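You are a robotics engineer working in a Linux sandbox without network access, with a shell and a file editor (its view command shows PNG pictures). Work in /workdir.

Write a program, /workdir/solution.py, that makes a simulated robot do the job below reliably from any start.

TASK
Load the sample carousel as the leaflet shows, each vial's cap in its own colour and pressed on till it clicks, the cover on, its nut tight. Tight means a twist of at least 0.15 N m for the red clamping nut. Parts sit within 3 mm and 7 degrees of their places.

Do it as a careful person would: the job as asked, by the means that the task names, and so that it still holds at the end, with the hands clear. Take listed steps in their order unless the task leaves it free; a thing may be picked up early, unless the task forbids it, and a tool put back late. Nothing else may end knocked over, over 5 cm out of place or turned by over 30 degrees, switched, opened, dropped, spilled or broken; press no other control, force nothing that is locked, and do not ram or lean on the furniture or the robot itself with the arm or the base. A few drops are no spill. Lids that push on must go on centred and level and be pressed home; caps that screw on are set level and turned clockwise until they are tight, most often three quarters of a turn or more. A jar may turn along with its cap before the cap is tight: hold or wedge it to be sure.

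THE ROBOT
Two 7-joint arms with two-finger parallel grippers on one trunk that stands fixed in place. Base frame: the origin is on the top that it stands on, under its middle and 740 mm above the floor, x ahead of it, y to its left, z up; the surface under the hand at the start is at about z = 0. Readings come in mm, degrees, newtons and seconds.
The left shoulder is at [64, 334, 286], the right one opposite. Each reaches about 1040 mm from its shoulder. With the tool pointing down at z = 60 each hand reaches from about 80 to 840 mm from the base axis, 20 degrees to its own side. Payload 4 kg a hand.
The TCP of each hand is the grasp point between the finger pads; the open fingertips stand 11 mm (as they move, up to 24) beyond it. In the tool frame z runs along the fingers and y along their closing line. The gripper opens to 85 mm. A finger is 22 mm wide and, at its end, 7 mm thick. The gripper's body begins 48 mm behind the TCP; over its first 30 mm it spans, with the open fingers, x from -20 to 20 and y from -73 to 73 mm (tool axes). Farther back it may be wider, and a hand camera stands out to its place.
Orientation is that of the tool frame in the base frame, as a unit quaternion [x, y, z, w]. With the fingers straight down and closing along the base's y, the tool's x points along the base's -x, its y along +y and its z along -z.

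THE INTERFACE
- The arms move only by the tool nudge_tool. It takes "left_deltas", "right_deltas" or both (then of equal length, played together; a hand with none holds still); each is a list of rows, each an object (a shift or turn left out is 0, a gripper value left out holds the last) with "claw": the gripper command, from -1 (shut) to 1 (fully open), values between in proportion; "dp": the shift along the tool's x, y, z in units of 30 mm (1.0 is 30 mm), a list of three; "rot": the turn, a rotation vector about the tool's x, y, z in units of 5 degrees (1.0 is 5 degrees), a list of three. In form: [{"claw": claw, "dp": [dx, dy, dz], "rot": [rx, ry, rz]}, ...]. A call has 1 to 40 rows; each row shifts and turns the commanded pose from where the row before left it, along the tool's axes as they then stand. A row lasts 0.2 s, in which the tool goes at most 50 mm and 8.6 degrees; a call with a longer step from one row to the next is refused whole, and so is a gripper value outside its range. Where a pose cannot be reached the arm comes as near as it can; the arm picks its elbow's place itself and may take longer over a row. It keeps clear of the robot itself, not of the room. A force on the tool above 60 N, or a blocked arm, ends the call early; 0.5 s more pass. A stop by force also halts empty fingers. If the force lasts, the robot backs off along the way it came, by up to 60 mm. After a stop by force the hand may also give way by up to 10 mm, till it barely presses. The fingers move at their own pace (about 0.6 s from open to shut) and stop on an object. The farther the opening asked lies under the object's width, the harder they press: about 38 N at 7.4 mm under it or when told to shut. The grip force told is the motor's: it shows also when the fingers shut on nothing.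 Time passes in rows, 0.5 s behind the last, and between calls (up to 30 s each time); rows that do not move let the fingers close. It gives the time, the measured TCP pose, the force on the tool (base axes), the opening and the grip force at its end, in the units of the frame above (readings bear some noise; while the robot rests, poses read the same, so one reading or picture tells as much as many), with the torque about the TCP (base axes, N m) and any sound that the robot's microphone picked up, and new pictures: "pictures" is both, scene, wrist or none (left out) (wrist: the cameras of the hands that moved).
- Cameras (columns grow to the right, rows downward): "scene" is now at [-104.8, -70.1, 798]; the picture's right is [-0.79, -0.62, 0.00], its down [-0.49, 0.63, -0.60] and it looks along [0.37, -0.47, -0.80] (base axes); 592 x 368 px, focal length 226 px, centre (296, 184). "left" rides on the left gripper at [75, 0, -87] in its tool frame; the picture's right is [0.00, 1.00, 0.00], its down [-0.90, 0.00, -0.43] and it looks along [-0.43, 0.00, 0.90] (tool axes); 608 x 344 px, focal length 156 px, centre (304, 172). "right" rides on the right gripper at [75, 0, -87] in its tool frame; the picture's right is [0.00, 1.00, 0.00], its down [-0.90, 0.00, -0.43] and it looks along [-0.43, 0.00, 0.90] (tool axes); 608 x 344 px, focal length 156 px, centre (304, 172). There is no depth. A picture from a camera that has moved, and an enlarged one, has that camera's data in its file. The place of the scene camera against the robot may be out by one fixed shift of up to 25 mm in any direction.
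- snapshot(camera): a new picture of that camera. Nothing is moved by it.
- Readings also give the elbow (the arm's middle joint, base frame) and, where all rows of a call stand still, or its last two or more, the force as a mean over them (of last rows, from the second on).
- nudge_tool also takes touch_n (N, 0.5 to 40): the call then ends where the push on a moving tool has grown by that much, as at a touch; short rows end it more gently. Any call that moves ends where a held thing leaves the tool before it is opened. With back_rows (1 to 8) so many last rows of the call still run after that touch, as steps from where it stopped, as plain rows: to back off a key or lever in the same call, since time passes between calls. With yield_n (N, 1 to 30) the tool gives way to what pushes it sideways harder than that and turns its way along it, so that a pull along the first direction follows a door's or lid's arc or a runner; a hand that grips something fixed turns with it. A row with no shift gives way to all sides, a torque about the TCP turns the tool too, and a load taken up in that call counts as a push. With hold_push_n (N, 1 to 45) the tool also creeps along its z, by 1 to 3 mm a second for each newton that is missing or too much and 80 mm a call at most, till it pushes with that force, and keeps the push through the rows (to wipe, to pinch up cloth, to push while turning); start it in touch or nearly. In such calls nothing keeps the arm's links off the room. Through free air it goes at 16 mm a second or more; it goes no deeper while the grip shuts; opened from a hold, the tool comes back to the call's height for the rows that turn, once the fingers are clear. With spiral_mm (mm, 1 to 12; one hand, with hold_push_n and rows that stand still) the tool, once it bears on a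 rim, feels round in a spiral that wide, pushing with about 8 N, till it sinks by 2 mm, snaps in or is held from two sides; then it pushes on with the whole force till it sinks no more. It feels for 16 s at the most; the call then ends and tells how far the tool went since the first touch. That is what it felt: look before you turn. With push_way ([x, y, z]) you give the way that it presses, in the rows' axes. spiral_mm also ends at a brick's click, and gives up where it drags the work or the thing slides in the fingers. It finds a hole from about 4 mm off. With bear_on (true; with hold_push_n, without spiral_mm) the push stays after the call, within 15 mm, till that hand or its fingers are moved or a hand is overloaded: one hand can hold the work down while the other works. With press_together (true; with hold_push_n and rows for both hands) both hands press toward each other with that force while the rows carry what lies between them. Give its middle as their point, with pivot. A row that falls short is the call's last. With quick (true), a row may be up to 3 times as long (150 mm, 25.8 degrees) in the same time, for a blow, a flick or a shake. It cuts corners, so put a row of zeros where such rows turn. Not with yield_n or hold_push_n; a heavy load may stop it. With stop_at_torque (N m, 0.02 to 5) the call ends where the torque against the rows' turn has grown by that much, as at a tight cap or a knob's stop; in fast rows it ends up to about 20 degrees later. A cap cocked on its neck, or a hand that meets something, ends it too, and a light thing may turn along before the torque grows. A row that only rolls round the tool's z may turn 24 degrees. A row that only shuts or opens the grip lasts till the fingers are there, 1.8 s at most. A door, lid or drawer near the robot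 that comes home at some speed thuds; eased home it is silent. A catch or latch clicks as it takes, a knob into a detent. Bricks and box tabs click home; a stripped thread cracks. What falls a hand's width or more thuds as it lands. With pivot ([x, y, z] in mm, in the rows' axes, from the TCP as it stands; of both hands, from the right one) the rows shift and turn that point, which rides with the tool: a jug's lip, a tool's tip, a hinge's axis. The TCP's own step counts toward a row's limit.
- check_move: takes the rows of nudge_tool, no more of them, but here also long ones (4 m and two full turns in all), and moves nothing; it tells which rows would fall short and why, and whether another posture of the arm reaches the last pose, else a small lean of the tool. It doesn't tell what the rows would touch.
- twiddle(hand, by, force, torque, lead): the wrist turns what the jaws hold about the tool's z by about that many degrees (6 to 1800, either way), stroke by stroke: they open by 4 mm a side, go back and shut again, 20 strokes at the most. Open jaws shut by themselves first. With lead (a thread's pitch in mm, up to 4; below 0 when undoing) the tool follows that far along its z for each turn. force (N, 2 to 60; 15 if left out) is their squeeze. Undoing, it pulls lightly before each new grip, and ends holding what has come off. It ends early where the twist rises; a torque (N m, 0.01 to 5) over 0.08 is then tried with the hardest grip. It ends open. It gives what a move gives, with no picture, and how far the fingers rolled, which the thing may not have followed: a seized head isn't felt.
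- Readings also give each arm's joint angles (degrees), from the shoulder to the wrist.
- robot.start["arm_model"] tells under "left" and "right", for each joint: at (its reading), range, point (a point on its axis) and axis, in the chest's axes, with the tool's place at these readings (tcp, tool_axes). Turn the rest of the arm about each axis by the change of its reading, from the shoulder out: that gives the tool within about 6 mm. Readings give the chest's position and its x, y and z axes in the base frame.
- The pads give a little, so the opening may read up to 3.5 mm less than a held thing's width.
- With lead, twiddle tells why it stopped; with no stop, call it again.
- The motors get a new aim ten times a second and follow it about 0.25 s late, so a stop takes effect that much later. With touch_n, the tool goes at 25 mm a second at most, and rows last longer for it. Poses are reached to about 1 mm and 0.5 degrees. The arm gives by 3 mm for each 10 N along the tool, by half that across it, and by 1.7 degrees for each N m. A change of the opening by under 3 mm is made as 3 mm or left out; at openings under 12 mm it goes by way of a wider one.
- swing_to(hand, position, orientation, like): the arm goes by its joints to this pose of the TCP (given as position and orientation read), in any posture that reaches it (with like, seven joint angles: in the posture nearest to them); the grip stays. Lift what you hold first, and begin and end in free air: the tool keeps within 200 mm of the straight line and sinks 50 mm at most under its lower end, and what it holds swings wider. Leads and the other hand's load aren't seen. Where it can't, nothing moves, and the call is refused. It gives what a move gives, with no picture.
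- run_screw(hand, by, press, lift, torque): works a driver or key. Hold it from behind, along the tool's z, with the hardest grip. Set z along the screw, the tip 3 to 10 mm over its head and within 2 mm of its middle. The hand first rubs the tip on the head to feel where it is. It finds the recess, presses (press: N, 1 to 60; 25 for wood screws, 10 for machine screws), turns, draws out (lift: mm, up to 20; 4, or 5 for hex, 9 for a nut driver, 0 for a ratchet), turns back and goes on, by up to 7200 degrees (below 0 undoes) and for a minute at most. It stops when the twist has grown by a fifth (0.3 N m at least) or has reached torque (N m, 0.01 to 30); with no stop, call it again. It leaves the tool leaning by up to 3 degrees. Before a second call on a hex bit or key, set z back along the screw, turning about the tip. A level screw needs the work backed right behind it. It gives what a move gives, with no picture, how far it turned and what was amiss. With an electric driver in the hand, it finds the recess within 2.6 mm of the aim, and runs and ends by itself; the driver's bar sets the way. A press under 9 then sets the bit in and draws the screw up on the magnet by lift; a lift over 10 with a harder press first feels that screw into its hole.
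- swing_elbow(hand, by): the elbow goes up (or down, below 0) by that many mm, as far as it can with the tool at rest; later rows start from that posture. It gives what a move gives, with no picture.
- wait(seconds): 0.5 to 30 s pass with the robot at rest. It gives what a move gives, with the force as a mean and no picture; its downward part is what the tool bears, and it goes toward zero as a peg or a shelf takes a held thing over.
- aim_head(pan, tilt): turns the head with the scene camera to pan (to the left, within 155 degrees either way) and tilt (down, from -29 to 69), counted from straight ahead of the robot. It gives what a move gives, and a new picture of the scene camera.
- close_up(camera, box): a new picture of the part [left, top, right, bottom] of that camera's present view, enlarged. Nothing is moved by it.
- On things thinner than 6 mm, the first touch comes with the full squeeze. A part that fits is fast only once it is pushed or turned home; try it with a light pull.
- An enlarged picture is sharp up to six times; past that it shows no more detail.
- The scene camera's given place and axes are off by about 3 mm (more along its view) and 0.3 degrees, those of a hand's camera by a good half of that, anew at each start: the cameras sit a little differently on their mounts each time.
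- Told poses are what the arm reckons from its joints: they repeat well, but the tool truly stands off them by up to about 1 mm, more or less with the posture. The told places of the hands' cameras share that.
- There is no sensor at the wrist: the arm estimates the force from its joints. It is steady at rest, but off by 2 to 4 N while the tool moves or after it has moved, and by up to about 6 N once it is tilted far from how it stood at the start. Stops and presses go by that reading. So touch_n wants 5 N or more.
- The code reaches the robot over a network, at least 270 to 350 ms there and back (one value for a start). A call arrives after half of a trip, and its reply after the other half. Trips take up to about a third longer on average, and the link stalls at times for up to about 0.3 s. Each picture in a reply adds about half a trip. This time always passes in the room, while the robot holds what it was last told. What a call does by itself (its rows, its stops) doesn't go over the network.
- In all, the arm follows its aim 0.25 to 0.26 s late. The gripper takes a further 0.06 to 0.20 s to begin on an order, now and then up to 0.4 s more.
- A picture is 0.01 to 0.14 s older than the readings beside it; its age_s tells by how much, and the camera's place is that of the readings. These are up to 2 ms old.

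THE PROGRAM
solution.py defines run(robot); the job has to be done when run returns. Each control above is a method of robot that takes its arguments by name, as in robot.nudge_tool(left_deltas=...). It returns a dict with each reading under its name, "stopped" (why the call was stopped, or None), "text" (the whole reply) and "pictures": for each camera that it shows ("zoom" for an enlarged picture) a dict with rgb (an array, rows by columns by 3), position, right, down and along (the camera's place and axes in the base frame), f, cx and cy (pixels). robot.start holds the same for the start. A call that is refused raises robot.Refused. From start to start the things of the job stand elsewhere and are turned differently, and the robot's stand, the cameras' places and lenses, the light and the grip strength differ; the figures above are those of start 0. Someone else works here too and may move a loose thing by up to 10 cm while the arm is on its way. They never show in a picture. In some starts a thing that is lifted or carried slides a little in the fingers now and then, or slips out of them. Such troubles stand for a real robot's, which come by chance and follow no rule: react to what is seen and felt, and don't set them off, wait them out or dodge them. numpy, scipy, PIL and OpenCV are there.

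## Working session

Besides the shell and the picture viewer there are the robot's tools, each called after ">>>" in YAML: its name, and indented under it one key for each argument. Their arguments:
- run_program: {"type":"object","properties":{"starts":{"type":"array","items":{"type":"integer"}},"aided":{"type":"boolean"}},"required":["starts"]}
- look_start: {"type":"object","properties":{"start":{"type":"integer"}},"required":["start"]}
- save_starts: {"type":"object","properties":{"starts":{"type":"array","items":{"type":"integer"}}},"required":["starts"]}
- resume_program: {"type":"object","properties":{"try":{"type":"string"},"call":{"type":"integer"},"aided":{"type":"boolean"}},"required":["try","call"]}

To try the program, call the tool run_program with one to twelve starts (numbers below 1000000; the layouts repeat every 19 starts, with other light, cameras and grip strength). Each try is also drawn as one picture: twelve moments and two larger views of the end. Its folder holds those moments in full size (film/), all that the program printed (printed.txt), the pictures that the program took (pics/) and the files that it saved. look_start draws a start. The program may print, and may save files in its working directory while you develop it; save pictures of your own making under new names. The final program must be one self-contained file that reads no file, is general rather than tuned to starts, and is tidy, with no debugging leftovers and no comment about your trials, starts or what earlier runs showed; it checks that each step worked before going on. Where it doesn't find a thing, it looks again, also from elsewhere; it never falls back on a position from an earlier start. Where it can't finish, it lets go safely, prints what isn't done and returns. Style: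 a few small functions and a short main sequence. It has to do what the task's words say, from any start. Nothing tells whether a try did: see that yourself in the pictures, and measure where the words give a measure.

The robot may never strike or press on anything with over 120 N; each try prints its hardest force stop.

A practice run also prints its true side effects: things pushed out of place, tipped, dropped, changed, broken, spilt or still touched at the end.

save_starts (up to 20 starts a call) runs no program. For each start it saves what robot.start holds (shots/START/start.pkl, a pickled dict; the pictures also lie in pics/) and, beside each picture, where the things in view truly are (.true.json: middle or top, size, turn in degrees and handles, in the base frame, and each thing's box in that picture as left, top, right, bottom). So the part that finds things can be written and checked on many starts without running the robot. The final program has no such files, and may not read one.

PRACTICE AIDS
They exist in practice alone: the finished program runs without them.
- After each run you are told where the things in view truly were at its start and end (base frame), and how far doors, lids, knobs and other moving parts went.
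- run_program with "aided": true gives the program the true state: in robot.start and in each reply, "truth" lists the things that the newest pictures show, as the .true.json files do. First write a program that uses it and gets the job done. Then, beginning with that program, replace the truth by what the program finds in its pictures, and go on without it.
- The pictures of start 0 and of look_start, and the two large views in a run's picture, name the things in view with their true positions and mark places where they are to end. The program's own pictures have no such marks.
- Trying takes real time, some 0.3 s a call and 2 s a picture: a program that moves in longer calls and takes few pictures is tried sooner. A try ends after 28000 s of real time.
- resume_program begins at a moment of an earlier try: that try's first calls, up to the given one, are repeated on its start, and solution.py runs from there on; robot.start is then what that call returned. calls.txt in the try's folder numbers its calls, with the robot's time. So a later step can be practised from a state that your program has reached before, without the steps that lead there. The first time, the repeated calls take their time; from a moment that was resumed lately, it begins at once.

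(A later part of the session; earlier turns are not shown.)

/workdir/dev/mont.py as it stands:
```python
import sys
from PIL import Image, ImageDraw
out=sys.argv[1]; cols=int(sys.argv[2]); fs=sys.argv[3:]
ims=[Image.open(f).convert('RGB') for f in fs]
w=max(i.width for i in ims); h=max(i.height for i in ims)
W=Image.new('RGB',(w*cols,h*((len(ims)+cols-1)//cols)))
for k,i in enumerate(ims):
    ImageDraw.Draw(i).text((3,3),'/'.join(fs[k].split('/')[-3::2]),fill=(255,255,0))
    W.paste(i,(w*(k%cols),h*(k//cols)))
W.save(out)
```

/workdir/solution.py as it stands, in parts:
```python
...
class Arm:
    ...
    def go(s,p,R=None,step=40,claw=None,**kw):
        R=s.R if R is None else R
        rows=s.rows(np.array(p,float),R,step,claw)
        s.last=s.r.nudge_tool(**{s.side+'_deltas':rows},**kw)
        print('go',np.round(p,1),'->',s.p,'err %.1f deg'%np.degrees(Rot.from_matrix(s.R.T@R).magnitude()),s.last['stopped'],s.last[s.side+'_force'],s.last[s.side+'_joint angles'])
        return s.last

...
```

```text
grees; no clear posture reaches the last pose from here)', 'right hand would fall short': 'row 1, 2, 3 (row 1: joint 7 at its end (1 is at the shoulder); short by 138.0 mm and 0.0 degrees; no clear posture reaches the last pose from here)', 'truth': [{'name': 'sample carousel', 'centre': [542.0, -581.0, 50.0], 'size': [144.0, 156.0, 99.0], 'yaw': 66.0, 'tilt': 0, 'foot_top_z': [0.0, 99.0]}, {'name': 'white vial', 'centre': [377.0, -419.0, 30.0], 'size': [22.0, 22.0, 47.0], 'yaw': -45.0, 'tilt': 0, 'foot_top_z': [6.0, 53.0]}, {'name': 'blue vial', 'centre': [378.0, -356.0, 30.0], 'size': [22.0, 22.0, 47.0], 'yaw': -45.0, 'tilt': 0, 'foot_top_z': [6.0, 53.0]}, {'name': 'blue vial', 'centre': [408.0, -450.0, 30.0], 'size': [22.0, 22.0, 47.0], 'yaw': -45.0, 'tilt': 0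, 'foot_top_z': [6.0, 53.0]}, {'name': 'orange vial', 'centre': [255.0, -383.0, 24.0], 'size': [22.0, 22.0, 47.0], 'yaw': 169.0, 'tilt': 0, 'foot_top_z': [0.0, 47.0]}, {'name': 'green vial', 'centre': [472.0, -449.0, 30.0], 'size': [22.0, 22.0, 47.0], 'yaw': -45.0, 'tilt': 0, 'foot_top_z': [6.0, 53.0]}, {'name': 'orange vial', 'centre': [409.0, -387.0, 30.0], 'size': [22.0, 22.0, 47.0], 'yaw': -45.0, 'tilt': 0, 'foot_top_z': [6.0, 53.0]}, {'name': 'orange vial', 'centre': [441.0, -418.0, 30.0], 'size': [22.0, 22.0, 47.0], 'yaw': -45.0, 'tilt': 0, 'foot_top_z': [6.0, 53.0]}, {'name': 'carousel cover', 'centre': [663.0, -774.0, 23.0], 'size': [152.0, 152.0, 34.0], 'yaw': 153.0, 'tilt': 0, 'foot_top_z': [6.0, 40.0]}, {'name': 'white snap cap', 'centre': [374.0, -484.0, 12.0], 'size': [25.0, 25.0, 12.0], 'yaw': 135.0, 'tilt': 0, 'foot_top_z': [6.0, 18.0]}, {'name': 'blue snap cap', 'centre': [281.0, -453.0, 12.0], 'size': [25.0, 25.0, 12.0], 'yaw': 135.0, 'tilt': 0, 'foot_top_z': [6.0, 18.0]}, {'name': 'blue snap cap', 'centre': [345.0, -299.0, 6.0], 'size': [25.0, 25.0, 12.0], 'yaw': -41.0, 'tilt': 0, 'foot_top_z': [0.0, 12.0]}, {'name': 'orange snap cap', 'centre': [372.0, -552.0, 12.0], 'size': [25.0, 25.0, 12.0], 'yaw': -67.0, 'tilt': 0, 'foot_top_z': [6.0, 18.0]}, {'name': 'green snap cap', 'centre': [312.0, -484.0, 12.0], 'size': [25.0, 25.0, 12.0], 'yaw': 135.0, 'tilt': 0, 'foot_top_z': [6.0, 18.0]}, {'name': 'orange snap cap', 'centre': [306.0, -401.0, 12.0], 'size': [25.0, 25.0, 12.0], 'yaw': -60.0, 'tilt': 0, 'foot_top_z': [6.0, 18.0]}, {'name': 'orange snap cap', 'centre': [342.0, -453.0, 12.0], 'size': [25.0, 25.0, 12.0], 'yaw': 45.0, 'tilt': 0, 'foot_top_z': [6.0, 18.0]}], 'pictures': {}}

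start 3: the program ran to its end; ended at 21 s after 15 calls; force stops 0; side effects: none; picture: runs/005_start3/film.png
truly, at the start (base frame, mm): sample carousel middle [483.0, -564.0, 50.0], turned -145.0 degrees; white vial middle [342.0, -384.0, 30.0], turned -45.0 degrees; blue vial middle [224.0, -352.0, 24.0], turned -158.0 degrees; blue vial middle [373.0, -415.0, 30.0], turned -45.0 degrees; orange vial middle [261.0, -249.0, 24.0], turned 76.0 degrees; green vial middle [436.0, -414.0, 30.0], turned -45.0 degrees; orange vial middle [374.0, -351.0, 30.0], turned -45.0 degrees; orange vial middle [356.0, -502.0, 30.0], turned -178.0 degrees; carousel cover middle [622.0, -712.0, 23.0], turned 125.0 degrees; white snap cap middle [339.0, -449.0, 12.0], turned 135.0 degrees; blue snap cap middle [203.0, -401.0, 6.0], turned 99.0 degrees; blue snap cap middle [308.0, -418.0, 12.0], turned 135.0 degrees; orange snap cap middle [295.0, -517.0, 6.0], turned -82.0 degrees; green snap cap middle [276.0, -449.0, 12.0], turned 135.0 degrees; orange snap cap middle [276.0, -387.0, 12.0], turned 135.0 degrees; orange snap cap middle [261.0, -319.0, 6.0], turned 63.0 degrees
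truly, at the end (base frame, mm): sample carousel middle [541.0, -516.0, 50.0], turned -136.0 degrees; white vial middle [342.0, -384.0, 30.0], turned -45.0 degrees; blue vial middle [224.0, -352.0, 24.0], turned -158.0 degrees; blue vial middle [373.0, -415.0, 30.0], turned -45.0 degrees; orange vial middle [261.0, -249.0, 24.0], turned 76.0 degrees; green vial middle [436.0, -414.0, 30.0], turned -45.0 degrees; orange vial middle [374.0, -351.0, 30.0], turned -45.0 degrees; orange vial middle [356.0, -502.0, 30.0], turned -178.0 degrees; carousel cover middle [622.0, -712.0, 23.0], turned 125.0 degrees; white snap cap middle [339.0, -449.0, 12.0], turned 135.0 degrees; blue snap cap middle [203.0, -401.0, 6.0], turned 99.0 degrees; blue snap cap middle [308.0, -418.0, 12.0], turned 135.0 degrees; orange snap cap middle [295.0, -517.0, 6.0], turned -82.0 degrees; green snap cap middle [276.0, -449.0, 12.0], turned 135.0 degrees; orange snap cap middle [276.0, -387.0, 12.0], turned 135.0 degrees; orange snap cap middle [261.0, -319.0, 6.0], turned 63.0 degrees
grees; no clear posture reaches the last pose from here)', 'right hand would fall short': 'row 1, 2, 3 (row 1: joint 7 at its end (1 is at the shoulder); short by 138.0 mm and 0.0 degrees; no clear posture reaches the last pose from here)', 'truth': [{'name': 'sample carousel', 'centre': [541.0, -516.0, 50.0], 'size': [144.0, 156.0, 99.0], 'yaw': -136.0, 'tilt': 0, 'foot_top_z': [0.0, 99.0]}, {'name': 'white vial', 'centre': [342.0, -384.0, 30.0], 'size': [22.0, 22.0, 47.0], 'yaw': -45.0, 'tilt': 0, 'foot_top_z': [6.0, 53.0]}, {'name': 'blue vial', 'centre': [224.0, -352.0, 24.0], 'size': [22.0, 22.0, 47.0], 'yaw': -158.0, 'tilt': 0, 'foot_top_z': [0.0, 47.0]}, {'name': 'blue vial', 'centre': [373.0, -415.0, 30.0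], 'size': [22.0, 22.0, 47.0], 'yaw': -45.0, 'tilt': 0, 'foot_top_z': [6.0, 53.0]}, {'name': 'orange vial', 'centre': [261.0, -249.0, 24.0], 'size': [22.0, 22.0, 47.0], 'yaw': 76.0, 'tilt': 0, 'foot_top_z': [0.0, 47.0]}, {'name': 'green vial', 'centre': [436.0, -414.0, 30.0], 'size': [22.0, 22.0, 47.0], 'yaw': -45.0, 'tilt': 0, 'foot_top_z': [6.0, 53.0]}, {'name': 'orange vial', 'centre': [374.0, -351.0, 30.0], 'size': [22.0, 22.0, 47.0], 'yaw': -45.0, 'tilt': 0, 'foot_top_z': [6.0, 53.0]}, {'name': 'orange vial', 'centre': [356.0, -502.0, 30.0], 'size': [22.0, 22.0, 47.0], 'yaw': -178.0, 'tilt': 0, 'foot_top_z': [6.0, 53.0]}, {'name': 'carousel cover', 'centre': [622.0, -712.0, 23.0], 'size': [152.0, 152.0, 34.0], 'yaw': 125.0, 'tilt': 0, 'foot_top_z': [6.0, 40.0]}, {'name': 'white snap cap', 'centre': [339.0, -449.0, 12.0], 'size': [25.0, 25.0, 12.0], 'yaw': 135.0, 'tilt': 0, 'foot_top_z': [6.0, 18.0]}, {'name': 'blue snap cap', 'centre': [203.0, -401.0, 6.0], 'size': [25.0, 25.0, 12.0], 'yaw': 99.0, 'tilt': 0, 'foot_top_z': [0.0, 12.0]}, {'name': 'blue snap cap', 'centre': [308.0, -418.0, 12.0], 'size': [25.0, 25.0, 12.0], 'yaw': 135.0, 'tilt': 0, 'foot_top_z': [6.0, 18.0]}, {'name': 'orange snap cap', 'centre': [295.0, -517.0, 6.0], 'size': [25.0, 25.0, 12.0], 'yaw': -82.0, 'tilt': 0, 'foot_top_z': [0.0, 12.0]}, {'name': 'green snap cap', 'centre': [276.0, -449.0, 12.0], 'size': [25.0, 25.0, 12.0], 'yaw': 135.0, 'tilt': 0, 'foot_top_z': [6.0, 18.0]}, {'name': 'orange snap cap', 'centre': [276.0, -387.0, 12.0], 'size': [25.0, 25.0, 12.0], 'yaw': 135.0, 'tilt': 0, 'foot_top_z': [6.0, 18.0]}, {'name': 'orange snap cap', 'centre': [261.0, -319.0, 6.0], 'size': [25.0, 25.0, 12.0], 'yaw': 63.0, 'tilt': 0, 'foot_top_z': [0.0, 12.0]}], 'pictures': {}}

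start 4: the program ran to its end; ended at 23 s after 15 calls; force stops 0; side effects: none; picture: runs/005_start4/film.png
truly, at the start (base frame, mm): sample carousel middle [563.0, -590.0, 50.0], turned -129.0 degrees; white vial middle [377.0, -419.0, 30.0], turned -45.0 degrees; blue vial middle [378.0, -356.0, 30.0], turned -45.0 degrees; blue vial middle [408.0, -450.0, 30.0], turned -45.0 degrees; orange vial middle [359.0, -297.0, 24.0], turned 109.0 degrees; green vial middle [472.0, -449.0, 30.0], turned -45.0 degrees; orange vial middle [409.0, -387.0, 30.0], turned -45.0 degrees; orange vial middle [441.0, -418.0, 30.0], turned -45.0 degrees; carousel cover middle [639.0, -794.0, 23.0], turned 146.0 degrees; white snap cap middle [364.0, -510.0, 12.0], turned 41.0 degrees; blue snap cap middle [253.0, -426.0, 6.0], turned 77.0 degrees; blue snap cap middle [333.0, -432.0, 12.0], turned -132.0 degrees; orange snap cap middle [327.0, -543.0, 9.0], turned 76.0 degrees; green snap cap middle [312.0, -484.0, 12.0], turned 135.0 degrees; orange snap cap middle [293.0, -389.0, 6.0], turned 71.0 degrees; orange snap cap middle [314.0, -336.0, 6.0], turned 142.0 degrees
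truly, at the end (base frame, mm): sample carousel middle [563.0, -590.0, 50.0], turned -129.0 degrees; white vial middle [377.0, -419.0, 30.0], turned -45.0 degrees; blue vial middle [378.0, -356.0, 30.0], turned -45.0 degrees; blue vial middle [408.0, -450.0, 30.0], turned -45.0 degrees; orange vial middle [359.0, -297.0, 24.0], turned 109.0 degrees; green vial middle [472.0, -449.0, 30.0], turned -45.0 degrees; orange vial middle [409.0, -387.0, 30.0], turned -45.0 degrees; orange vial middle [441.0, -418.0, 30.0], turned -45.0 degrees; carousel cover middle [639.0, -794.0, 23.0], turned 146.0 degrees; white snap cap middle [364.0, -510.0, 12.0], turned 41.0 degrees; blue snap cap middle [253.0, -426.0, 6.0], turned 77.0 degrees; blue snap cap middle [333.0, -432.0, 12.0], turned -132.0 degrees; orange snap cap middle [327.0, -543.0, 9.0], turned 76.0 degrees; green snap cap middle [312.0, -484.0, 12.0], turned 135.0 degrees; orange snap cap middle [293.0, -389.0, 6.0], turned 71.0 degrees; orange snap cap middle [314.0, -336.0, 6.0], turned 142.0 degrees
egrees; no clear posture reaches the last pose from here)', 'right hand would fall short': 'row 1, 2, 3 (row 1: joint 7 at its end (1 is at the shoulder); short by 138.0 mm and 0.0 degrees; no clear posture reaches the last pose from here)', 'truth': [{'name': 'sample carousel', 'centre': [563.0, -590.0, 50.0], 'size': [144.0, 156.0, 99.0], 'yaw': -129.0, 'tilt': 0, 'foot_top_z': [0.0, 99.0]}, {'name': 'white vial', 'centre': [377.0, -419.0, 30.0], 'size': [22.0, 22.0, 47.0], 'yaw': -45.0, 'tilt': 0, 'foot_top_z': [6.0, 53.0]}, {'name': 'blue vial', 'centre': [378.0, -356.0, 30.0], 'size': [22.0, 22.0, 47.0], 'yaw': -45.0, 'tilt': 0, 'foot_top_z': [6.0, 53.0]}, {'name': 'blue vial', 'centre': [408.0, -450.0, 30.0],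 'size': [22.0, 22.0, 47.0], 'yaw': -45.0, 'tilt': 0, 'foot_top_z': [6.0, 53.0]}, {'name': 'orange vial', 'centre': [359.0, -297.0, 24.0], 'size': [22.0, 22.0, 47.0], 'yaw': 109.0, 'tilt': 0, 'foot_top_z': [0.0, 47.0]}, {'name': 'green vial', 'centre': [472.0, -449.0, 30.0], 'size': [22.0, 22.0, 47.0], 'yaw': -45.0, 'tilt': 0, 'foot_top_z': [6.0, 53.0]}, {'name': 'orange vial', 'centre': [409.0, -387.0, 30.0], 'size': [22.0, 22.0, 47.0], 'yaw': -45.0, 'tilt': 0, 'foot_top_z': [6.0, 53.0]}, {'name': 'orange vial', 'centre': [441.0, -418.0, 30.0], 'size': [22.0, 22.0, 47.0], 'yaw': -45.0, 'tilt': 0, 'foot_top_z': [6.0, 53.0]}, {'name': 'carousel cover', 'centre': [639.0, -794.0, 23.0], 'size': [152.0, 152.0, 34.0], 'yaw': 146.0, 'tilt': 0, 'foot_top_z': [6.0, 40.0]}, {'name': 'white snap cap', 'centre': [364.0, -510.0, 12.0], 'size': [25.0, 25.0, 12.0], 'yaw': 41.0, 'tilt': 0, 'foot_top_z': [6.0, 18.0]}, {'name': 'blue snap cap', 'centre': [253.0, -426.0, 6.0], 'size': [25.0, 25.0, 12.0], 'yaw': 77.0, 'tilt': 0, 'foot_top_z': [0.0, 12.0]}, {'name': 'blue snap cap', 'centre': [333.0, -432.0, 12.0], 'size': [25.0, 25.0, 12.0], 'yaw': -132.0, 'tilt': 0, 'foot_top_z': [6.0, 18.0]}, {'name': 'orange snap cap', 'centre': [327.0, -543.0, 9.0], 'size': [25.0, 25.0, 12.0], 'yaw': 76.0, 'tilt': 17, 'foot_top_z': [-1.0, 20.0]}, {'name': 'green snap cap', 'centre': [312.0, -484.0, 12.0], 'size': [25.0, 25.0, 12.0], 'yaw': 135.0, 'tilt': 0, 'foot_top_z': [6.0, 18.0]}, {'name': 'orange snap cap', 'centre': [293.0, -389.0, 6.0], 'size': [25.0, 25.0, 12.0], 'yaw': 71.0, 'tilt': 0, 'foot_top_z': [0.0, 12.0]}, {'name': 'orange snap cap', 'centre': [314.0, -336.0, 6.0], 'size': [25.0, 25.0, 12.0], 'yaw': 142.0, 'tilt': 0, 'foot_top_z': [0.0, 12.0]}], 'pictures': {}}

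start 5: the program ran to its end; ended at 21 s after 15 calls; force stops 0; side effects: none; picture: runs/005_start5/film.png
truly, at the start (base frame, mm): sample carousel middle [512.0, -629.0, 50.0], turned 36.0 degrees; white vial middle [255.0, -406.0, 24.0], turned 54.0 degrees; blue vial middle [378.0, -356.0, 30.0], turned -45.0 degrees; blue vial middle [408.0, -450.0, 30.0], turned -45.0 degrees; orange vial middle [346.0, -388.0, 30.0], turned -45.0 degrees; green vial middle [516.0, -410.0, 11.0], turned -48.0 degrees; orange vial middle [302.0, -359.0, 24.0], turned -38.0 degrees; orange vial middle [441.0, -418.0, 30.0], turned -45.0 degrees; carousel cover middle [670.0, -761.0, 23.0], turned 124.0 degrees; white snap cap middle [374.0, -484.0, 12.0], turned 135.0 degrees; blue snap cap middle [256.0, -467.0, 10.0], turned 105.0 degrees; blue snap cap middle [356.0, -294.0, 6.0], turned 87.0 degrees; orange snap cap middle [343.0, -515.0, 12.0], turned 135.0 degrees; green snap cap middle [365.0, -559.0, 12.0], turned 73.0 degrees; orange snap cap middle [312.0, -422.0, 12.0], turned 135.0 degrees; orange snap cap middle [405.0, -515.0, 12.0], turned 135.0 degrees
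truly, at the end (base frame, mm): sample carousel middle [512.0, -629.0, 50.0], turned 36.0 degrees; white vial middle [255.0, -406.0, 24.0], turned 54.0 degrees; blue vial middle [378.0, -356.0, 30.0], turned -45.0 degrees; blue vial middle [408.0, -450.0, 30.0], turned -45.0 degrees; orange vial middle [346.0, -388.0, 30.0], turned -45.0 degrees; green vial middle [516.0, -410.0, 11.0], turned -48.0 degrees; orange vial middle [302.0, -359.0, 24.0], turned -38.0 degrees; orange vial middle [441.0, -418.0, 30.0], turned -45.0 degrees; carousel cover middle [670.0, -761.0, 23.0], turned 124.0 degrees; white snap cap middle [374.0, -484.0, 12.0], turned 135.0 degrees; blue snap cap middle [256.0, -467.0, 10.0], turned 105.0 degrees; blue snap cap middle [356.0, -294.0, 6.0], turned 87.0 degrees; orange snap cap middle [343.0, -515.0, 12.0], turned 135.0 degrees; green snap cap middle [365.0, -559.0, 12.0], turned 73.0 degrees; orange snap cap middle [312.0, -422.0, 12.0], turned 135.0 degrees; orange snap cap middle [405.0, -515.0, 12.0], turned 135.0 degrees
ees; no clear posture reaches the last pose from here)', 'right hand would fall short': 'row 1, 2, 3 (row 1: joint 7 at its end (1 is at the shoulder); short by 136.0 mm and 0.0 degrees; no clear posture reaches the last pose from here)', 'truth': [{'name': 'sample carousel', 'centre': [512.0, -629.0, 50.0], 'size': [144.0, 156.0, 99.0], 'yaw': 36.0, 'tilt': 0, 'foot_top_z': [0.0, 99.0]}, {'name': 'white vial', 'centre': [255.0, -406.0, 24.0], 'size': [22.0, 22.0, 47.0], 'yaw': 54.0, 'tilt': 0, 'foot_top_z': [0.0, 47.0]}, {'name': 'blue vial', 'centre': [378.0, -356.0, 30.0], 'size': [22.0, 22.0, 47.0], 'yaw': -45.0, 'tilt': 0, 'foot_top_z': [6.0, 53.0]}, {'name': 'blue vial', 'centre': [408.0, -450.0, 30.0], 'size':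 [22.0, 22.0, 47.0], 'yaw': -45.0, 'tilt': 0, 'foot_top_z': [6.0, 53.0]}, {'name': 'orange vial', 'centre': [346.0, -388.0, 30.0], 'size': [22.0, 22.0, 47.0], 'yaw': -45.0, 'tilt': 0, 'foot_top_z': [6.0, 53.0]}, {'name': 'green vial', 'centre': [516.0, -410.0, 11.0], 'size': [22.0, 22.0, 47.0], 'yaw': -48.0, 'tilt': 90, 'foot_top_z': [-4.0, 26.0]}, {'name': 'orange vial', 'centre': [302.0, -359.0, 24.0], 'size': [22.0, 22.0, 47.0], 'yaw': -38.0, 'tilt': 0, 'foot_top_z': [0.0, 47.0]}, {'name': 'orange vial', 'centre': [441.0, -418.0, 30.0], 'size': [22.0, 22.0, 47.0], 'yaw': -45.0, 'tilt': 0, 'foot_top_z': [6.0, 53.0]}, {'name': 'carousel cover', 'centre': [670.0, -761.0, 23.0], 'size': [152.0, 152.0, 34.0], 'yaw': 124.0, 'tilt': 0, 'foot_top_z': [6.0, 40.0]}, {'name': 'white snap cap', 'centre': [374.0, -484.0, 12.0], 'size': [25.0, 25.0, 12.0], 'yaw': 135.0, 'tilt': 0, 'foot_top_z': [6.0, 18.0]}, {'name': 'blue snap cap', 'centre': [256.0, -467.0, 10.0], 'size': [25.0, 25.0, 12.0], 'yaw': 105.0, 'tilt': 22, 'foot_top_z': [-2.0, 22.0]}, {'name': 'blue snap cap', 'centre': [356.0, -294.0, 6.0], 'size': [25.0, 25.0, 12.0], 'yaw': 87.0, 'tilt': 0, 'foot_top_z': [0.0, 12.0]}, {'name': 'orange snap cap', 'centre': [343.0, -515.0, 12.0], 'size': [25.0, 25.0, 12.0], 'yaw': 135.0, 'tilt': 0, 'foot_top_z': [6.0, 18.0]}, {'name': 'green snap cap', 'centre': [365.0, -559.0, 12.0], 'size': [25.0, 25.0, 12.0], 'yaw': 73.0, 'tilt': 0, 'foot_top_z': [6.0, 18.0]}, {'name': 'orange snap cap', 'centre': [312.0, -422.0, 12.0], 'size': [25.0, 25.0, 12.0], 'yaw': 135.0, 'tilt': 0, 'foot_top_z': [6.0, 18.0]}, {'name': 'orange snap cap', 'centre': [405.0, -515.0, 12.0], 'size': [25.0, 25.0, 12.0], 'yaw': 135.0, 'tilt': 0, 'foot_top_z': [6.0, 18.0]}], 'pictures': {}}

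start 6: the program ran to its end; ended at 22 s after 15 calls; force stops 0; side effects: none; picture: runs/005_start6/film.png
truly, at the start (base frame, mm): sample carousel middle [513.0, -617.0, 50.0], turned -143.0 degrees; white vial middle [377.0, -419.0, 30.0], turned -45.0 degrees; blue vial middle [378.0, -356.0, 30.0], turned -45.0 degrees; blue vial middle [408.0, -450.0, 30.0], turned -45.0 degrees; orange vial middle [346.0, -388.0, 30.0], turned -45.0 degrees; green vial middle [510.0, -404.0, 11.0], turned 139.0 degrees; orange vial middle [409.0, -387.0, 30.0], turned -45.0 degrees; orange vial middle [282.0, -369.0, 24.0], turned 135.0 degrees; carousel cover middle [686.0, -756.0, 23.0], turned 125.0 degrees; white snap cap middle [350.0, -495.0, 12.0], turned 46.0 degrees; blue snap cap middle [298.0, -526.0, 6.0], turned -144.0 degrees; blue snap cap middle [313.0, -326.0, 6.0], turned 94.0 degrees; orange snap cap middle [380.0, -558.0, 12.0], turned -93.0 degrees; green snap cap middle [247.0, -476.0, 6.0], turned 4.0 degrees; orange snap cap middle [312.0, -422.0, 12.0], turned 135.0 degrees; orange snap cap middle [241.0, -408.0, 6.0], turned 7.0 degrees
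truly, at the end (base frame, mm): sample carousel middle [513.0, -617.0, 50.0], turned -143.0 degrees; white vial middle [377.0, -419.0, 30.0], turned -45.0 degrees; blue vial middle [378.0, -356.0, 30.0], turned -45.0 degrees; blue vial middle [408.0, -450.0, 30.0], turned -45.0 degrees; orange vial middle [346.0, -388.0, 30.0], turned -45.0 degrees; green vial middle [510.0, -404.0, 11.0], turned 139.0 degrees; orange vial middle [409.0, -387.0, 30.0], turned -45.0 degrees; orange vial middle [282.0, -369.0, 24.0], turned 135.0 degrees; carousel cover middle [686.0, -756.0, 23.0], turned 125.0 degrees; white snap cap middle [350.0, -495.0, 12.0], turned 46.0 degrees; blue snap cap middle [298.0, -526.0, 6.0], turned -144.0 degrees; blue snap cap middle [313.0, -326.0, 6.0], turned 94.0 degrees; orange snap cap middle [380.0, -558.0, 12.0], turned -93.0 degrees; green snap cap middle [247.0, -476.0, 6.0], turned 4.0 degrees; orange snap cap middle [312.0, -422.0, 12.0], turned 135.0 degrees; orange snap cap middle [241.0, -408.0, 6.0], turned 7.0 degrees
 degrees; no clear posture reaches the last pose from here)', 'right hand would fall short': 'row 1, 2, 3 (row 1: joint 7 at its end (1 is at the shoulder); short by 138.0 mm and 0.0 degrees; no clear posture reaches the last pose from here)', 'truth': [{'name': 'sample carousel', 'centre': [513.0, -617.0, 50.0], 'size': [144.0, 156.0, 99.0], 'yaw': -143.0, 'tilt': 0, 'foot_top_z': [0.0, 99.0]}, {'name': 'white vial', 'centre': [377.0, -419.0, 30.0], 'size': [22.0, 22.0, 47.0], 'yaw': -45.0, 'tilt': 0, 'foot_top_z': [6.0, 53.0]}, {'name': 'blue vial', 'centre': [378.0, -356.0, 30.0], 'size': [22.0, 22.0, 47.0], 'yaw': -45.0, 'tilt': 0, 'foot_top_z': [6.0, 53.0]}, {'name': 'blue vial', 'centre': [408.0, -450.0, 30.0],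 'size': [22.0, 22.0, 47.0], 'yaw': -45.0, 'tilt': 0, 'foot_top_z': [6.0, 53.0]}, {'name': 'orange vial', 'centre': [346.0, -388.0, 30.0], 'size': [22.0, 22.0, 47.0], 'yaw': -45.0, 'tilt': 0, 'foot_top_z': [6.0, 53.0]}, {'name': 'green vial', 'centre': [510.0, -404.0, 11.0], 'size': [22.0, 22.0, 47.0], 'yaw': 139.0, 'tilt': 90, 'foot_top_z': [-2.0, 24.0]}, {'name': 'orange vial', 'centre': [409.0, -387.0, 30.0], 'size': [22.0, 22.0, 47.0], 'yaw': -45.0, 'tilt': 0, 'foot_top_z': [6.0, 53.0]}, {'name': 'orange vial', 'centre': [282.0, -369.0, 24.0], 'size': [22.0, 22.0, 47.0], 'yaw': 135.0, 'tilt': 0, 'foot_top_z': [0.0, 47.0]}, {'name': 'carousel cover', 'centre': [686.0, -756.0, 23.0], 'size': [152.0, 152.0, 34.0], 'yaw': 125.0, 'tilt': 0, 'foot_top_z': [6.0, 40.0]}, {'name': 'white snap cap', 'centre': [350.0, -495.0, 12.0], 'size': [25.0, 25.0, 12.0], 'yaw': 46.0, 'tilt': 0, 'foot_top_z': [6.0, 18.0]}, {'name': 'blue snap cap', 'centre': [298.0, -526.0, 6.0], 'size': [25.0, 25.0, 12.0], 'yaw': -144.0, 'tilt': 0, 'foot_top_z': [0.0, 12.0]}, {'name': 'blue snap cap', 'centre': [313.0, -326.0, 6.0], 'size': [25.0, 25.0, 12.0], 'yaw': 94.0, 'tilt': 0, 'foot_top_z': [0.0, 12.0]}, {'name': 'orange snap cap', 'centre': [380.0, -558.0, 12.0], 'size': [25.0, 25.0, 12.0], 'yaw': -93.0, 'tilt': 0, 'foot_top_z': [6.0, 18.0]}, {'name': 'green snap cap', 'centre': [247.0, -476.0, 6.0], 'size': [25.0, 25.0, 12.0], 'yaw': 4.0, 'tilt': 0, 'foot_top_z': [0.0, 12.0]}, {'name': 'orange snap cap', 'centre': [312.0, -422.0, 12.0], 'size': [25.0, 25.0, 12.0], 'yaw': 135.0, 'tilt': 0, 'foot_top_z': [6.0, 18.0]}, {'name': 'orange snap cap', 'centre': [241.0, -408.0, 6.0], 'size': [25.0, 25.0, 12.0], 'yaw': 7.0, 'tilt': 0, 'foot_top_z': [0.0, 12.0]}], 'pictures': {}}

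start 7: the program ran to its end; ended at 19 s after 15 calls; force stops 0; side effects: none; picture: runs/005_start7/film.png
truly, at the start (base frame, mm): sample carousel middle [531.0, -600.0, 50.0], turned -47.0 degrees; white vial middle [377.0, -419.0, 30.0], turned -45.0 degrees; blue vial middle [378.0, -356.0, 30.0], turned -45.0 degrees; blue vial middle [408.0, -450.0, 30.0], turned -45.0 degrees; orange vial middle [354.0, -319.0, 24.0], turned 104.0 degrees; green vial middle [472.0, -449.0, 30.0], turned -45.0 degrees; orange vial middle [275.0, -371.0, 24.0], turned 81.0 degrees; orange vial middle [441.0, -418.0, 30.0], turned -45.0 degrees; carousel cover middle [679.0, -739.0, 23.0], turned 146.0 degrees; white snap cap middle [374.0, -484.0, 12.0], turned 135.0 degrees; blue snap cap middle [374.0, -596.0, 6.0], turned -106.0 degrees; blue snap cap middle [343.0, -453.0, 12.0], turned 135.0 degrees; orange snap cap middle [343.0, -515.0, 12.0], turned 135.0 degrees; green snap cap middle [253.0, -443.0, 10.0], turned 1.0 degrees; orange snap cap middle [312.0, -422.0, 12.0], turned 135.0 degrees; orange snap cap middle [405.0, -515.0, 12.0], turned 135.0 degrees
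truly, at the end (base frame, mm): sample carousel middle [531.0, -600.0, 50.0], turned -47.0 degrees; white vial middle [377.0, -419.0, 30.0], turned -45.0 degrees; blue vial middle [378.0, -356.0, 30.0], turned -45.0 degrees; blue vial middle [408.0, -450.0, 30.0], turned -45.0 degrees; orange vial middle [354.0, -319.0, 24.0], turned 104.0 degrees; green vial middle [472.0, -449.0, 30.0], turned -45.0 degrees; orange vial middle [275.0, -371.0, 24.0], turned 81.0 degrees; orange vial middle [441.0, -418.0, 30.0], turned -45.0 degrees; carousel cover middle [679.0, -739.0, 23.0], turned 146.0 degrees; white snap cap middle [374.0, -484.0, 12.0], turned 135.0 degrees; blue snap cap middle [374.0, -596.0, 6.0], turned -106.0 degrees; blue snap cap middle [343.0, -453.0, 12.0], turned 135.0 degrees; orange snap cap middle [343.0, -515.0, 12.0], turned 135.0 degrees; green snap cap middle [253.0, -443.0, 10.0], turned 1.0 degrees; orange snap cap middle [312.0, -422.0, 12.0], turned 135.0 degrees; orange snap cap middle [405.0, -515.0, 12.0], turned 135.0 degrees
ees; no clear posture reaches the last pose from here)', 'right hand would fall short': 'row 1, 2, 3 (row 1: joint 7 at its end (1 is at the shoulder); short by 136.0 mm and 0.0 degrees; no clear posture reaches the last pose from here)', 'truth': [{'name': 'sample carousel', 'centre': [531.0, -600.0, 50.0], 'size': [144.0, 156.0, 99.0], 'yaw': -47.0, 'tilt': 0, 'foot_top_z': [0.0, 99.0]}, {'name': 'white vial', 'centre': [377.0, -419.0, 30.0], 'size': [22.0, 22.0, 47.0], 'yaw': -45.0, 'tilt': 0, 'foot_top_z': [6.0, 53.0]}, {'name': 'blue vial', 'centre': [378.0, -356.0, 30.0], 'size': [22.0, 22.0, 47.0], 'yaw': -45.0, 'tilt': 0, 'foot_top_z': [6.0, 53.0]}, {'name': 'blue vial', 'centre': [408.0, -450.0, 30.0], 'size':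 [22.0, 22.0, 47.0], 'yaw': -45.0, 'tilt': 0, 'foot_top_z': [6.0, 53.0]}, {'name': 'orange vial', 'centre': [354.0, -319.0, 24.0], 'size': [22.0, 22.0, 47.0], 'yaw': 104.0, 'tilt': 0, 'foot_top_z': [0.0, 47.0]}, {'name': 'green vial', 'centre': [472.0, -449.0, 30.0], 'size': [22.0, 22.0, 47.0], 'yaw': -45.0, 'tilt': 0, 'foot_top_z': [6.0, 53.0]}, {'name': 'orange vial', 'centre': [275.0, -371.0, 24.0], 'size': [22.0, 22.0, 47.0], 'yaw': 81.0, 'tilt': 0, 'foot_top_z': [0.0, 47.0]}, {'name': 'orange vial', 'centre': [441.0, -418.0, 30.0], 'size': [22.0, 22.0, 47.0], 'yaw': -45.0, 'tilt': 0, 'foot_top_z': [6.0, 53.0]}, {'name': 'carousel cover', 'centre': [679.0, -739.0, 23.0], 'size': [152.0, 152.0, 34.0], 'yaw': 146.0, 'tilt': 0, 'foot_top_z': [6.0, 40.0]}, {'name': 'white snap cap', 'centre': [374.0, -484.0, 12.0], 'size': [25.0, 25.0, 12.0], 'yaw': 135.0, 'tilt': 0, 'foot_top_z': [6.0, 18.0]}, {'name': 'blue snap cap', 'centre': [374.0, -596.0, 6.0], 'size': [25.0, 25.0, 12.0], 'yaw': -106.0, 'tilt': 0, 'foot_top_z': [0.0, 12.0]}, {'name': 'blue snap cap', 'centre': [343.0, -453.0, 12.0], 'size': [25.0, 25.0, 12.0], 'yaw': 135.0, 'tilt': 0, 'foot_top_z': [6.0, 18.0]}, {'name': 'orange snap cap', 'centre': [343.0, -515.0, 12.0], 'size': [25.0, 25.0, 12.0], 'yaw': 135.0, 'tilt': 0, 'foot_top_z': [6.0, 18.0]}, {'name': 'green snap cap', 'centre': [253.0, -443.0, 10.0], 'size': [25.0, 25.0, 12.0], 'yaw': 1.0, 'tilt': 23, 'foot_top_z': [-2.0, 22.0]}, {'name': 'orange snap cap', 'centre': [312.0, -422.0, 12.0], 'size': [25.0, 25.0, 12.0], 'yaw': 135.0, 'tilt': 0, 'foot_top_z': [6.0, 18.0]}, {'name': 'orange snap cap', 'centre': [405.0, -515.0, 12.0], 'size': [25.0, 25.0, 12.0], 'yaw': 135.0, 'tilt': 0, 'foot_top_z': [6.0, 18.0]}], 'pictures': {}}

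start 8: the program ran to its end; ended at 19 s after 15 calls; force stops 0; side effects: none; picture: runs/005_start8/film.png
truly, at the start (base frame, mm): sample carousel middle [490.0, -645.0, 50.0], turned -142.0 degrees; white vial middle [377.0, -419.0, 30.0], turned -45.0 degrees; blue vial middle [378.0, -356.0, 30.0], turned -45.0 degrees; blue vial middle [330.0, -339.0, 24.0], turned -1.0 degrees; orange vial middle [346.0, -388.0, 30.0], turned -45.0 degrees; green vial middle [472.0, -449.0, 30.0], turned -45.0 degrees; orange vial middle [355.0, -292.0, 24.0], turned -100.0 degrees; orange vial middle [441.0, -418.0, 30.0], turned -45.0 degrees; carousel cover middle [680.0, -756.0, 23.0], turned 123.0 degrees; white snap cap middle [374.0, -484.0, 12.0], turned 135.0 degrees; blue snap cap middle [241.0, -433.0, 6.0], turned -107.0 degrees; blue snap cap middle [343.0, -453.0, 12.0], turned 135.0 degrees; orange snap cap middle [361.0, -578.0, 9.0], turned 139.0 degrees; green snap cap middle [312.0, -484.0, 12.0], turned 135.0 degrees; orange snap cap middle [270.0, -385.0, 6.0], turned 4.0 degrees; orange snap cap middle [405.0, -515.0, 12.0], turned 135.0 degrees
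truly, at the end (base frame, mm): sample carousel middle [490.0, -645.0, 50.0], turned -142.0 degrees; white vial middle [377.0, -419.0, 30.0], turned -45.0 degrees; blue vial middle [378.0, -356.0, 30.0], turned -45.0 degrees; blue vial middle [330.0, -339.0, 24.0], turned -1.0 degrees; orange vial middle [346.0, -388.0, 30.0], turned -45.0 degrees; green vial middle [472.0, -449.0, 30.0], turned -45.0 degrees; orange vial middle [355.0, -292.0, 24.0], turned -100.0 degrees; orange vial middle [441.0, -418.0, 30.0], turned -45.0 degrees; carousel cover middle [680.0, -756.0, 23.0], turned 123.0 degrees; white snap cap middle [374.0, -484.0, 12.0], turned 135.0 degrees; blue snap cap middle [241.0, -433.0, 6.0], turned -107.0 degrees; blue snap cap middle [343.0, -453.0, 12.0], turned 135.0 degrees; orange snap cap middle [361.0, -578.0, 9.0], turned 139.0 degrees; green snap cap middle [312.0, -484.0, 12.0], turned 135.0 degrees; orange snap cap middle [270.0, -385.0, 6.0], turned 4.0 degrees; orange snap cap middle [405.0, -515.0, 12.0], turned 135.0 degrees
rees; no clear posture reaches the last pose from here)', 'right hand would fall short': 'row 1, 2, 3 (row 1: joint 7 at its end (1 is at the shoulder); short by 136.0 mm and 0.0 degrees; no clear posture reaches the last pose from here)', 'truth': [{'name': 'sample carousel', 'centre': [490.0, -645.0, 50.0], 'size': [144.0, 156.0, 99.0], 'yaw': -142.0, 'tilt': 0, 'foot_top_z': [0.0, 99.0]}, {'name': 'white vial', 'centre': [377.0, -419.0, 30.0], 'size': [22.0, 22.0, 47.0], 'yaw': -45.0, 'tilt': 0, 'foot_top_z': [6.0, 53.0]}, {'name': 'blue vial', 'centre': [378.0, -356.0, 30.0], 'size': [22.0, 22.0, 47.0], 'yaw': -45.0, 'tilt': 0, 'foot_top_z': [6.0, 53.0]}, {'name': 'blue vial', 'centre': [330.0, -339.0, 24.0],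 'size': [22.0, 22.0, 47.0], 'yaw': -1.0, 'tilt': 0, 'foot_top_z': [0.0, 47.0]}, {'name': 'orange vial', 'centre': [346.0, -388.0, 30.0], 'size': [22.0, 22.0, 47.0], 'yaw': -45.0, 'tilt': 0, 'foot_top_z': [6.0, 53.0]}, {'name': 'green vial', 'centre': [472.0, -449.0, 30.0], 'size': [22.0, 22.0, 47.0], 'yaw': -45.0, 'tilt': 0, 'foot_top_z': [6.0, 53.0]}, {'name': 'orange vial', 'centre': [355.0, -292.0, 24.0], 'size': [22.0, 22.0, 47.0], 'yaw': -100.0, 'tilt': 0, 'foot_top_z': [0.0, 47.0]}, {'name': 'orange vial', 'centre': [441.0, -418.0, 30.0], 'size': [22.0, 22.0, 47.0], 'yaw': -45.0, 'tilt': 0, 'foot_top_z': [6.0, 53.0]}, {'name': 'carousel cover', 'centre': [680.0, -756.0, 23.0], 'size': [152.0, 152.0, 34.0], 'yaw': 123.0, 'tilt': 0, 'foot_top_z': [6.0, 40.0]}, {'name': 'white snap cap', 'centre': [374.0, -484.0, 12.0], 'size': [25.0, 25.0, 12.0], 'yaw': 135.0, 'tilt': 0, 'foot_top_z': [6.0, 18.0]}, {'name': 'blue snap cap', 'centre': [241.0, -433.0, 6.0], 'size': [25.0, 25.0, 12.0], 'yaw': -107.0, 'tilt': 0, 'foot_top_z': [0.0, 12.0]}, {'name': 'blue snap cap', 'centre': [343.0, -453.0, 12.0], 'size': [25.0, 25.0, 12.0], 'yaw': 135.0, 'tilt': 0, 'foot_top_z': [6.0, 18.0]}, {'name': 'orange snap cap', 'centre': [361.0, -578.0, 9.0], 'size': [25.0, 25.0, 12.0], 'yaw': 139.0, 'tilt': 18, 'foot_top_z': [0.0, 19.0]}, {'name': 'green snap cap', 'centre': [312.0, -484.0, 12.0], 'size': [25.0, 25.0, 12.0], 'yaw': 135.0, 'tilt': 0, 'foot_top_z': [6.0, 18.0]}, {'name': 'orange snap cap', 'centre': [270.0, -385.0, 6.0], 'size': [25.0, 25.0, 12.0], 'yaw': 4.0, 'tilt': 0, 'foot_top_z': [0.0, 12.0]}, {'name': 'orange snap cap', 'centre': [405.0, -515.0, 12.0], 'size': [25.0, 25.0, 12.0], 'yaw': 135.0, 'tilt': 0, 'foot_top_z': [6.0, 18.0]}], 'pictures': {}}

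start 9: the program ran to its end; ended at 22 s after 15 calls; force stops 0; side effects: none; picture: runs/005_start9/film.png
truly, at the start (base frame, mm): sample carousel middle [518.0, -600.0, 50.0], turned 66.0 degrees; white vial middle [377.0, -419.0, 30.0], turned -45.0 degrees; blue vial middle [378.0, -356.0, 30.0], turned -45.0 degrees; blue vial middle [408.0, -450.0, 30.0], turned -45.0 degrees; orange vial middle [346.0, -388.0, 30.0], turned -45.0 degrees; green vial middle [380.0, -548.0, 30.0], turned -82.0 degrees; orange vial middle [254.0, -392.0, 24.0], turned 166.0 degrees; orange vial middle [441.0, -418.0, 30.0], turned -45.0 degrees; carousel cover middle [679.0, -751.0, 23.0], turned 134.0 degrees; white snap cap middle [343.0, -296.0, 6.0], turned -36.0 degrees; blue snap cap middle [255.0, -455.0, 11.0], turned 2.0 degrees; blue snap cap middle [343.0, -453.0, 12.0], turned 135.0 degrees; orange snap cap middle [343.0, -515.0, 12.0], turned 135.0 degrees; green snap cap middle [304.0, -530.0, 6.0], turned 46.0 degrees; orange snap cap middle [312.0, -422.0, 12.0], turned 135.0 degrees; orange snap cap middle [286.0, -354.0, 6.0], turned 68.0 degrees
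truly, at the end (base frame, mm): sample carousel middle [518.0, -600.0, 50.0], turned 66.0 degrees; white vial middle [377.0, -419.0, 30.0], turned -45.0 degrees; blue vial middle [378.0, -356.0, 30.0], turned -45.0 degrees; blue vial middle [408.0, -450.0, 30.0], turned -45.0 degrees; orange vial middle [346.0, -388.0, 30.0], turned -45.0 degrees; green vial middle [380.0, -548.0, 30.0], turned -82.0 degrees; orange vial middle [254.0, -392.0, 24.0], turned 166.0 degrees; orange vial middle [441.0, -418.0, 30.0], turned -45.0 degrees; carousel cover middle [679.0, -751.0, 23.0], turned 134.0 degrees; white snap cap middle [343.0, -296.0, 6.0], turned -36.0 degrees; blue snap cap middle [255.0, -455.0, 11.0], turned 2.0 degrees; blue snap cap middle [343.0, -453.0, 12.0], turned 135.0 degrees; orange snap cap middle [343.0, -515.0, 12.0], turned 135.0 degrees; green snap cap middle [304.0, -530.0, 6.0], turned 46.0 degrees; orange snap cap middle [312.0, -422.0, 12.0], turned 135.0 degrees; orange snap cap middle [286.0, -354.0, 6.0], turned 68.0 degrees
 degrees; no clear posture reaches the last pose from here)', 'right hand would fall short': 'row 1, 2, 3 (row 1: joint 7 at its end (1 is at the shoulder); short by 136.0 mm and 0.0 degrees; no clear posture reaches the last pose from here)', 'truth': [{'name': 'sample carousel', 'centre': [518.0, -600.0, 50.0], 'size': [144.0, 156.0, 99.0], 'yaw': 66.0, 'tilt': 0, 'foot_top_z': [0.0, 99.0]}, {'name': 'white vial', 'centre': [377.0, -419.0, 30.0], 'size': [22.0, 22.0, 47.0], 'yaw': -45.0, 'tilt': 0, 'foot_top_z': [6.0, 53.0]}, {'name': 'blue vial', 'centre': [378.0, -356.0, 30.0], 'size': [22.0, 22.0, 47.0], 'yaw': -45.0, 'tilt': 0, 'foot_top_z': [6.0, 53.0]}, {'name': 'blue vial', 'centre': [408.0, -450.0, 30.0], 'size':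 [22.0, 22.0, 47.0], 'yaw': -45.0, 'tilt': 0, 'foot_top_z': [6.0, 53.0]}, {'name': 'orange vial', 'centre': [346.0, -388.0, 30.0], 'size': [22.0, 22.0, 47.0], 'yaw': -45.0, 'tilt': 0, 'foot_top_z': [6.0, 53.0]}, {'name': 'green vial', 'centre': [380.0, -548.0, 30.0], 'size': [22.0, 22.0, 47.0], 'yaw': -82.0, 'tilt': 0, 'foot_top_z': [6.0, 53.0]}, {'name': 'orange vial', 'centre': [254.0, -392.0, 24.0], 'size': [22.0, 22.0, 47.0], 'yaw': 166.0, 'tilt': 0, 'foot_top_z': [0.0, 47.0]}, {'name': 'orange vial', 'centre': [441.0, -418.0, 30.0], 'size': [22.0, 22.0, 47.0], 'yaw': -45.0, 'tilt': 0, 'foot_top_z': [6.0, 53.0]}, {'name': 'carousel cover', 'centre': [679.0, -751.0, 23.0], 'size': [152.0, 152.0, 34.0], 'yaw': 134.0, 'tilt': 0, 'foot_top_z': [6.0, 40.0]}, {'name': 'white snap cap', 'centre': [343.0, -296.0, 6.0], 'size': [25.0, 25.0, 12.0], 'yaw': -36.0, 'tilt': 0, 'foot_top_z': [0.0, 12.0]}, {'name': 'blue snap cap', 'centre': [255.0, -455.0, 11.0], 'size': [25.0, 25.0, 12.0], 'yaw': 2.0, 'tilt': 25, 'foot_top_z': [-1.0, 22.0]}, {'name': 'blue snap cap', 'centre': [343.0, -453.0, 12.0], 'size': [25.0, 25.0, 12.0], 'yaw': 135.0, 'tilt': 0, 'foot_top_z': [6.0, 18.0]}, {'name': 'orange snap cap', 'centre': [343.0, -515.0, 12.0], 'size': [25.0, 25.0, 12.0], 'yaw': 135.0, 'tilt': 0, 'foot_top_z': [6.0, 18.0]}, {'name': 'green snap cap', 'centre': [304.0, -530.0, 6.0], 'size': [25.0, 25.0, 12.0], 'yaw': 46.0, 'tilt': 0, 'foot_top_z': [0.0, 12.0]}, {'name': 'orange snap cap', 'centre': [312.0, -422.0, 12.0], 'size': [25.0, 25.0, 12.0], 'yaw': 135.0, 'tilt': 0, 'foot_top_z': [6.0, 18.0]}, {'name': 'orange snap cap', 'centre': [286.0, -354.0, 6.0], 'size': [25.0, 25.0, 12.0], 'yaw': 68.0, 'tilt': 0, 'foot_top_z': [0.0, 12.0]}], 'pictures': {}}
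```

```bash
cd /workdir; sed -i '/check_move/d' solution.py; sed -i "s/^        print('go'/        print(file=open('log.txt','a'),*('go'/; s/s.last\[s.side+'_joint angles'\])$/s.last[s.side+'_joint angles']))/" solution.py; grep -n "log.txt" solution.py; python3 -m py_compile solution.py; grep ^go runs/005_start0/printed.txt; python3 dev/mont.py pics/m.png 3 $(ls runs/005_start5/pics/*.png | grep -v 000_) runs/005_start3/pics/*zoom.png
```

```text
34:        print(file=open('log.txt','a'),*('go',np.round(p,1),'->',s.p,'err %.1f deg'%np.degrees(Rot.from_matrix(s.R.T@R).magnitude()),s.last['stopped'],s.last[s.side+'_force'],s.last[s.side+'_joint angles']))
go [ 430 -600  300] -> [ 430.5 -600.1  299.5] err 0.4 deg None [0.7, -0.9, 0.5] [-28.5, 20.9, 11.4, 82.2, -4.2, 77.1, -94.6]
go [ 490 -610  260] -> [ 489.3 -610.2  260.3] err 0.4 deg None [0.8, -1.7, -1.3] [-66.0, 43.4, -2.8, 86.4, -57.6, 86.3, -47.7]
go [ 421.5 -408.5  280.9] -> [ 421.3 -408.9  281. ] err 0.6 deg None [-0.8, -0.9, 0.5] [0.2, 14.3, 7.5, 95.8, 6.7, 76.0, -129.9]
go [ 403.  -467.   212.6] -> [ 402.2 -467.5  211.7] err 0.7 deg None [0.1, -0.7, -0.8] [-13.9, 14.8, 10.3, 108.3, -3.2, 57.7, -109.3]
go [ 445.  -370.   212.6] -> [ 445.6 -369.2  212.1] err 0.3 deg None [0.0, -0.9, 0.1] [6.0, 16.8, 15.2, 105.7, -4.9, 58.2, -168.7]
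go [ 565.  -600.   172.6] -> [ 565.  -599.9  173.1] err 0.4 deg None [-0.6, -0.8, 0.0] [-19.9, 42.0, 16.4, 70.7, -12.1, 68.7, -143.3]
go [ 653. -753.  187.] -> [ 653.4 -753.2  187.3] err 0.3 deg None [0.1, -1.7, 0.0] [-22.0, 63.4, 55.2, 33.9, -48.1, 85.0, -175.6]
```

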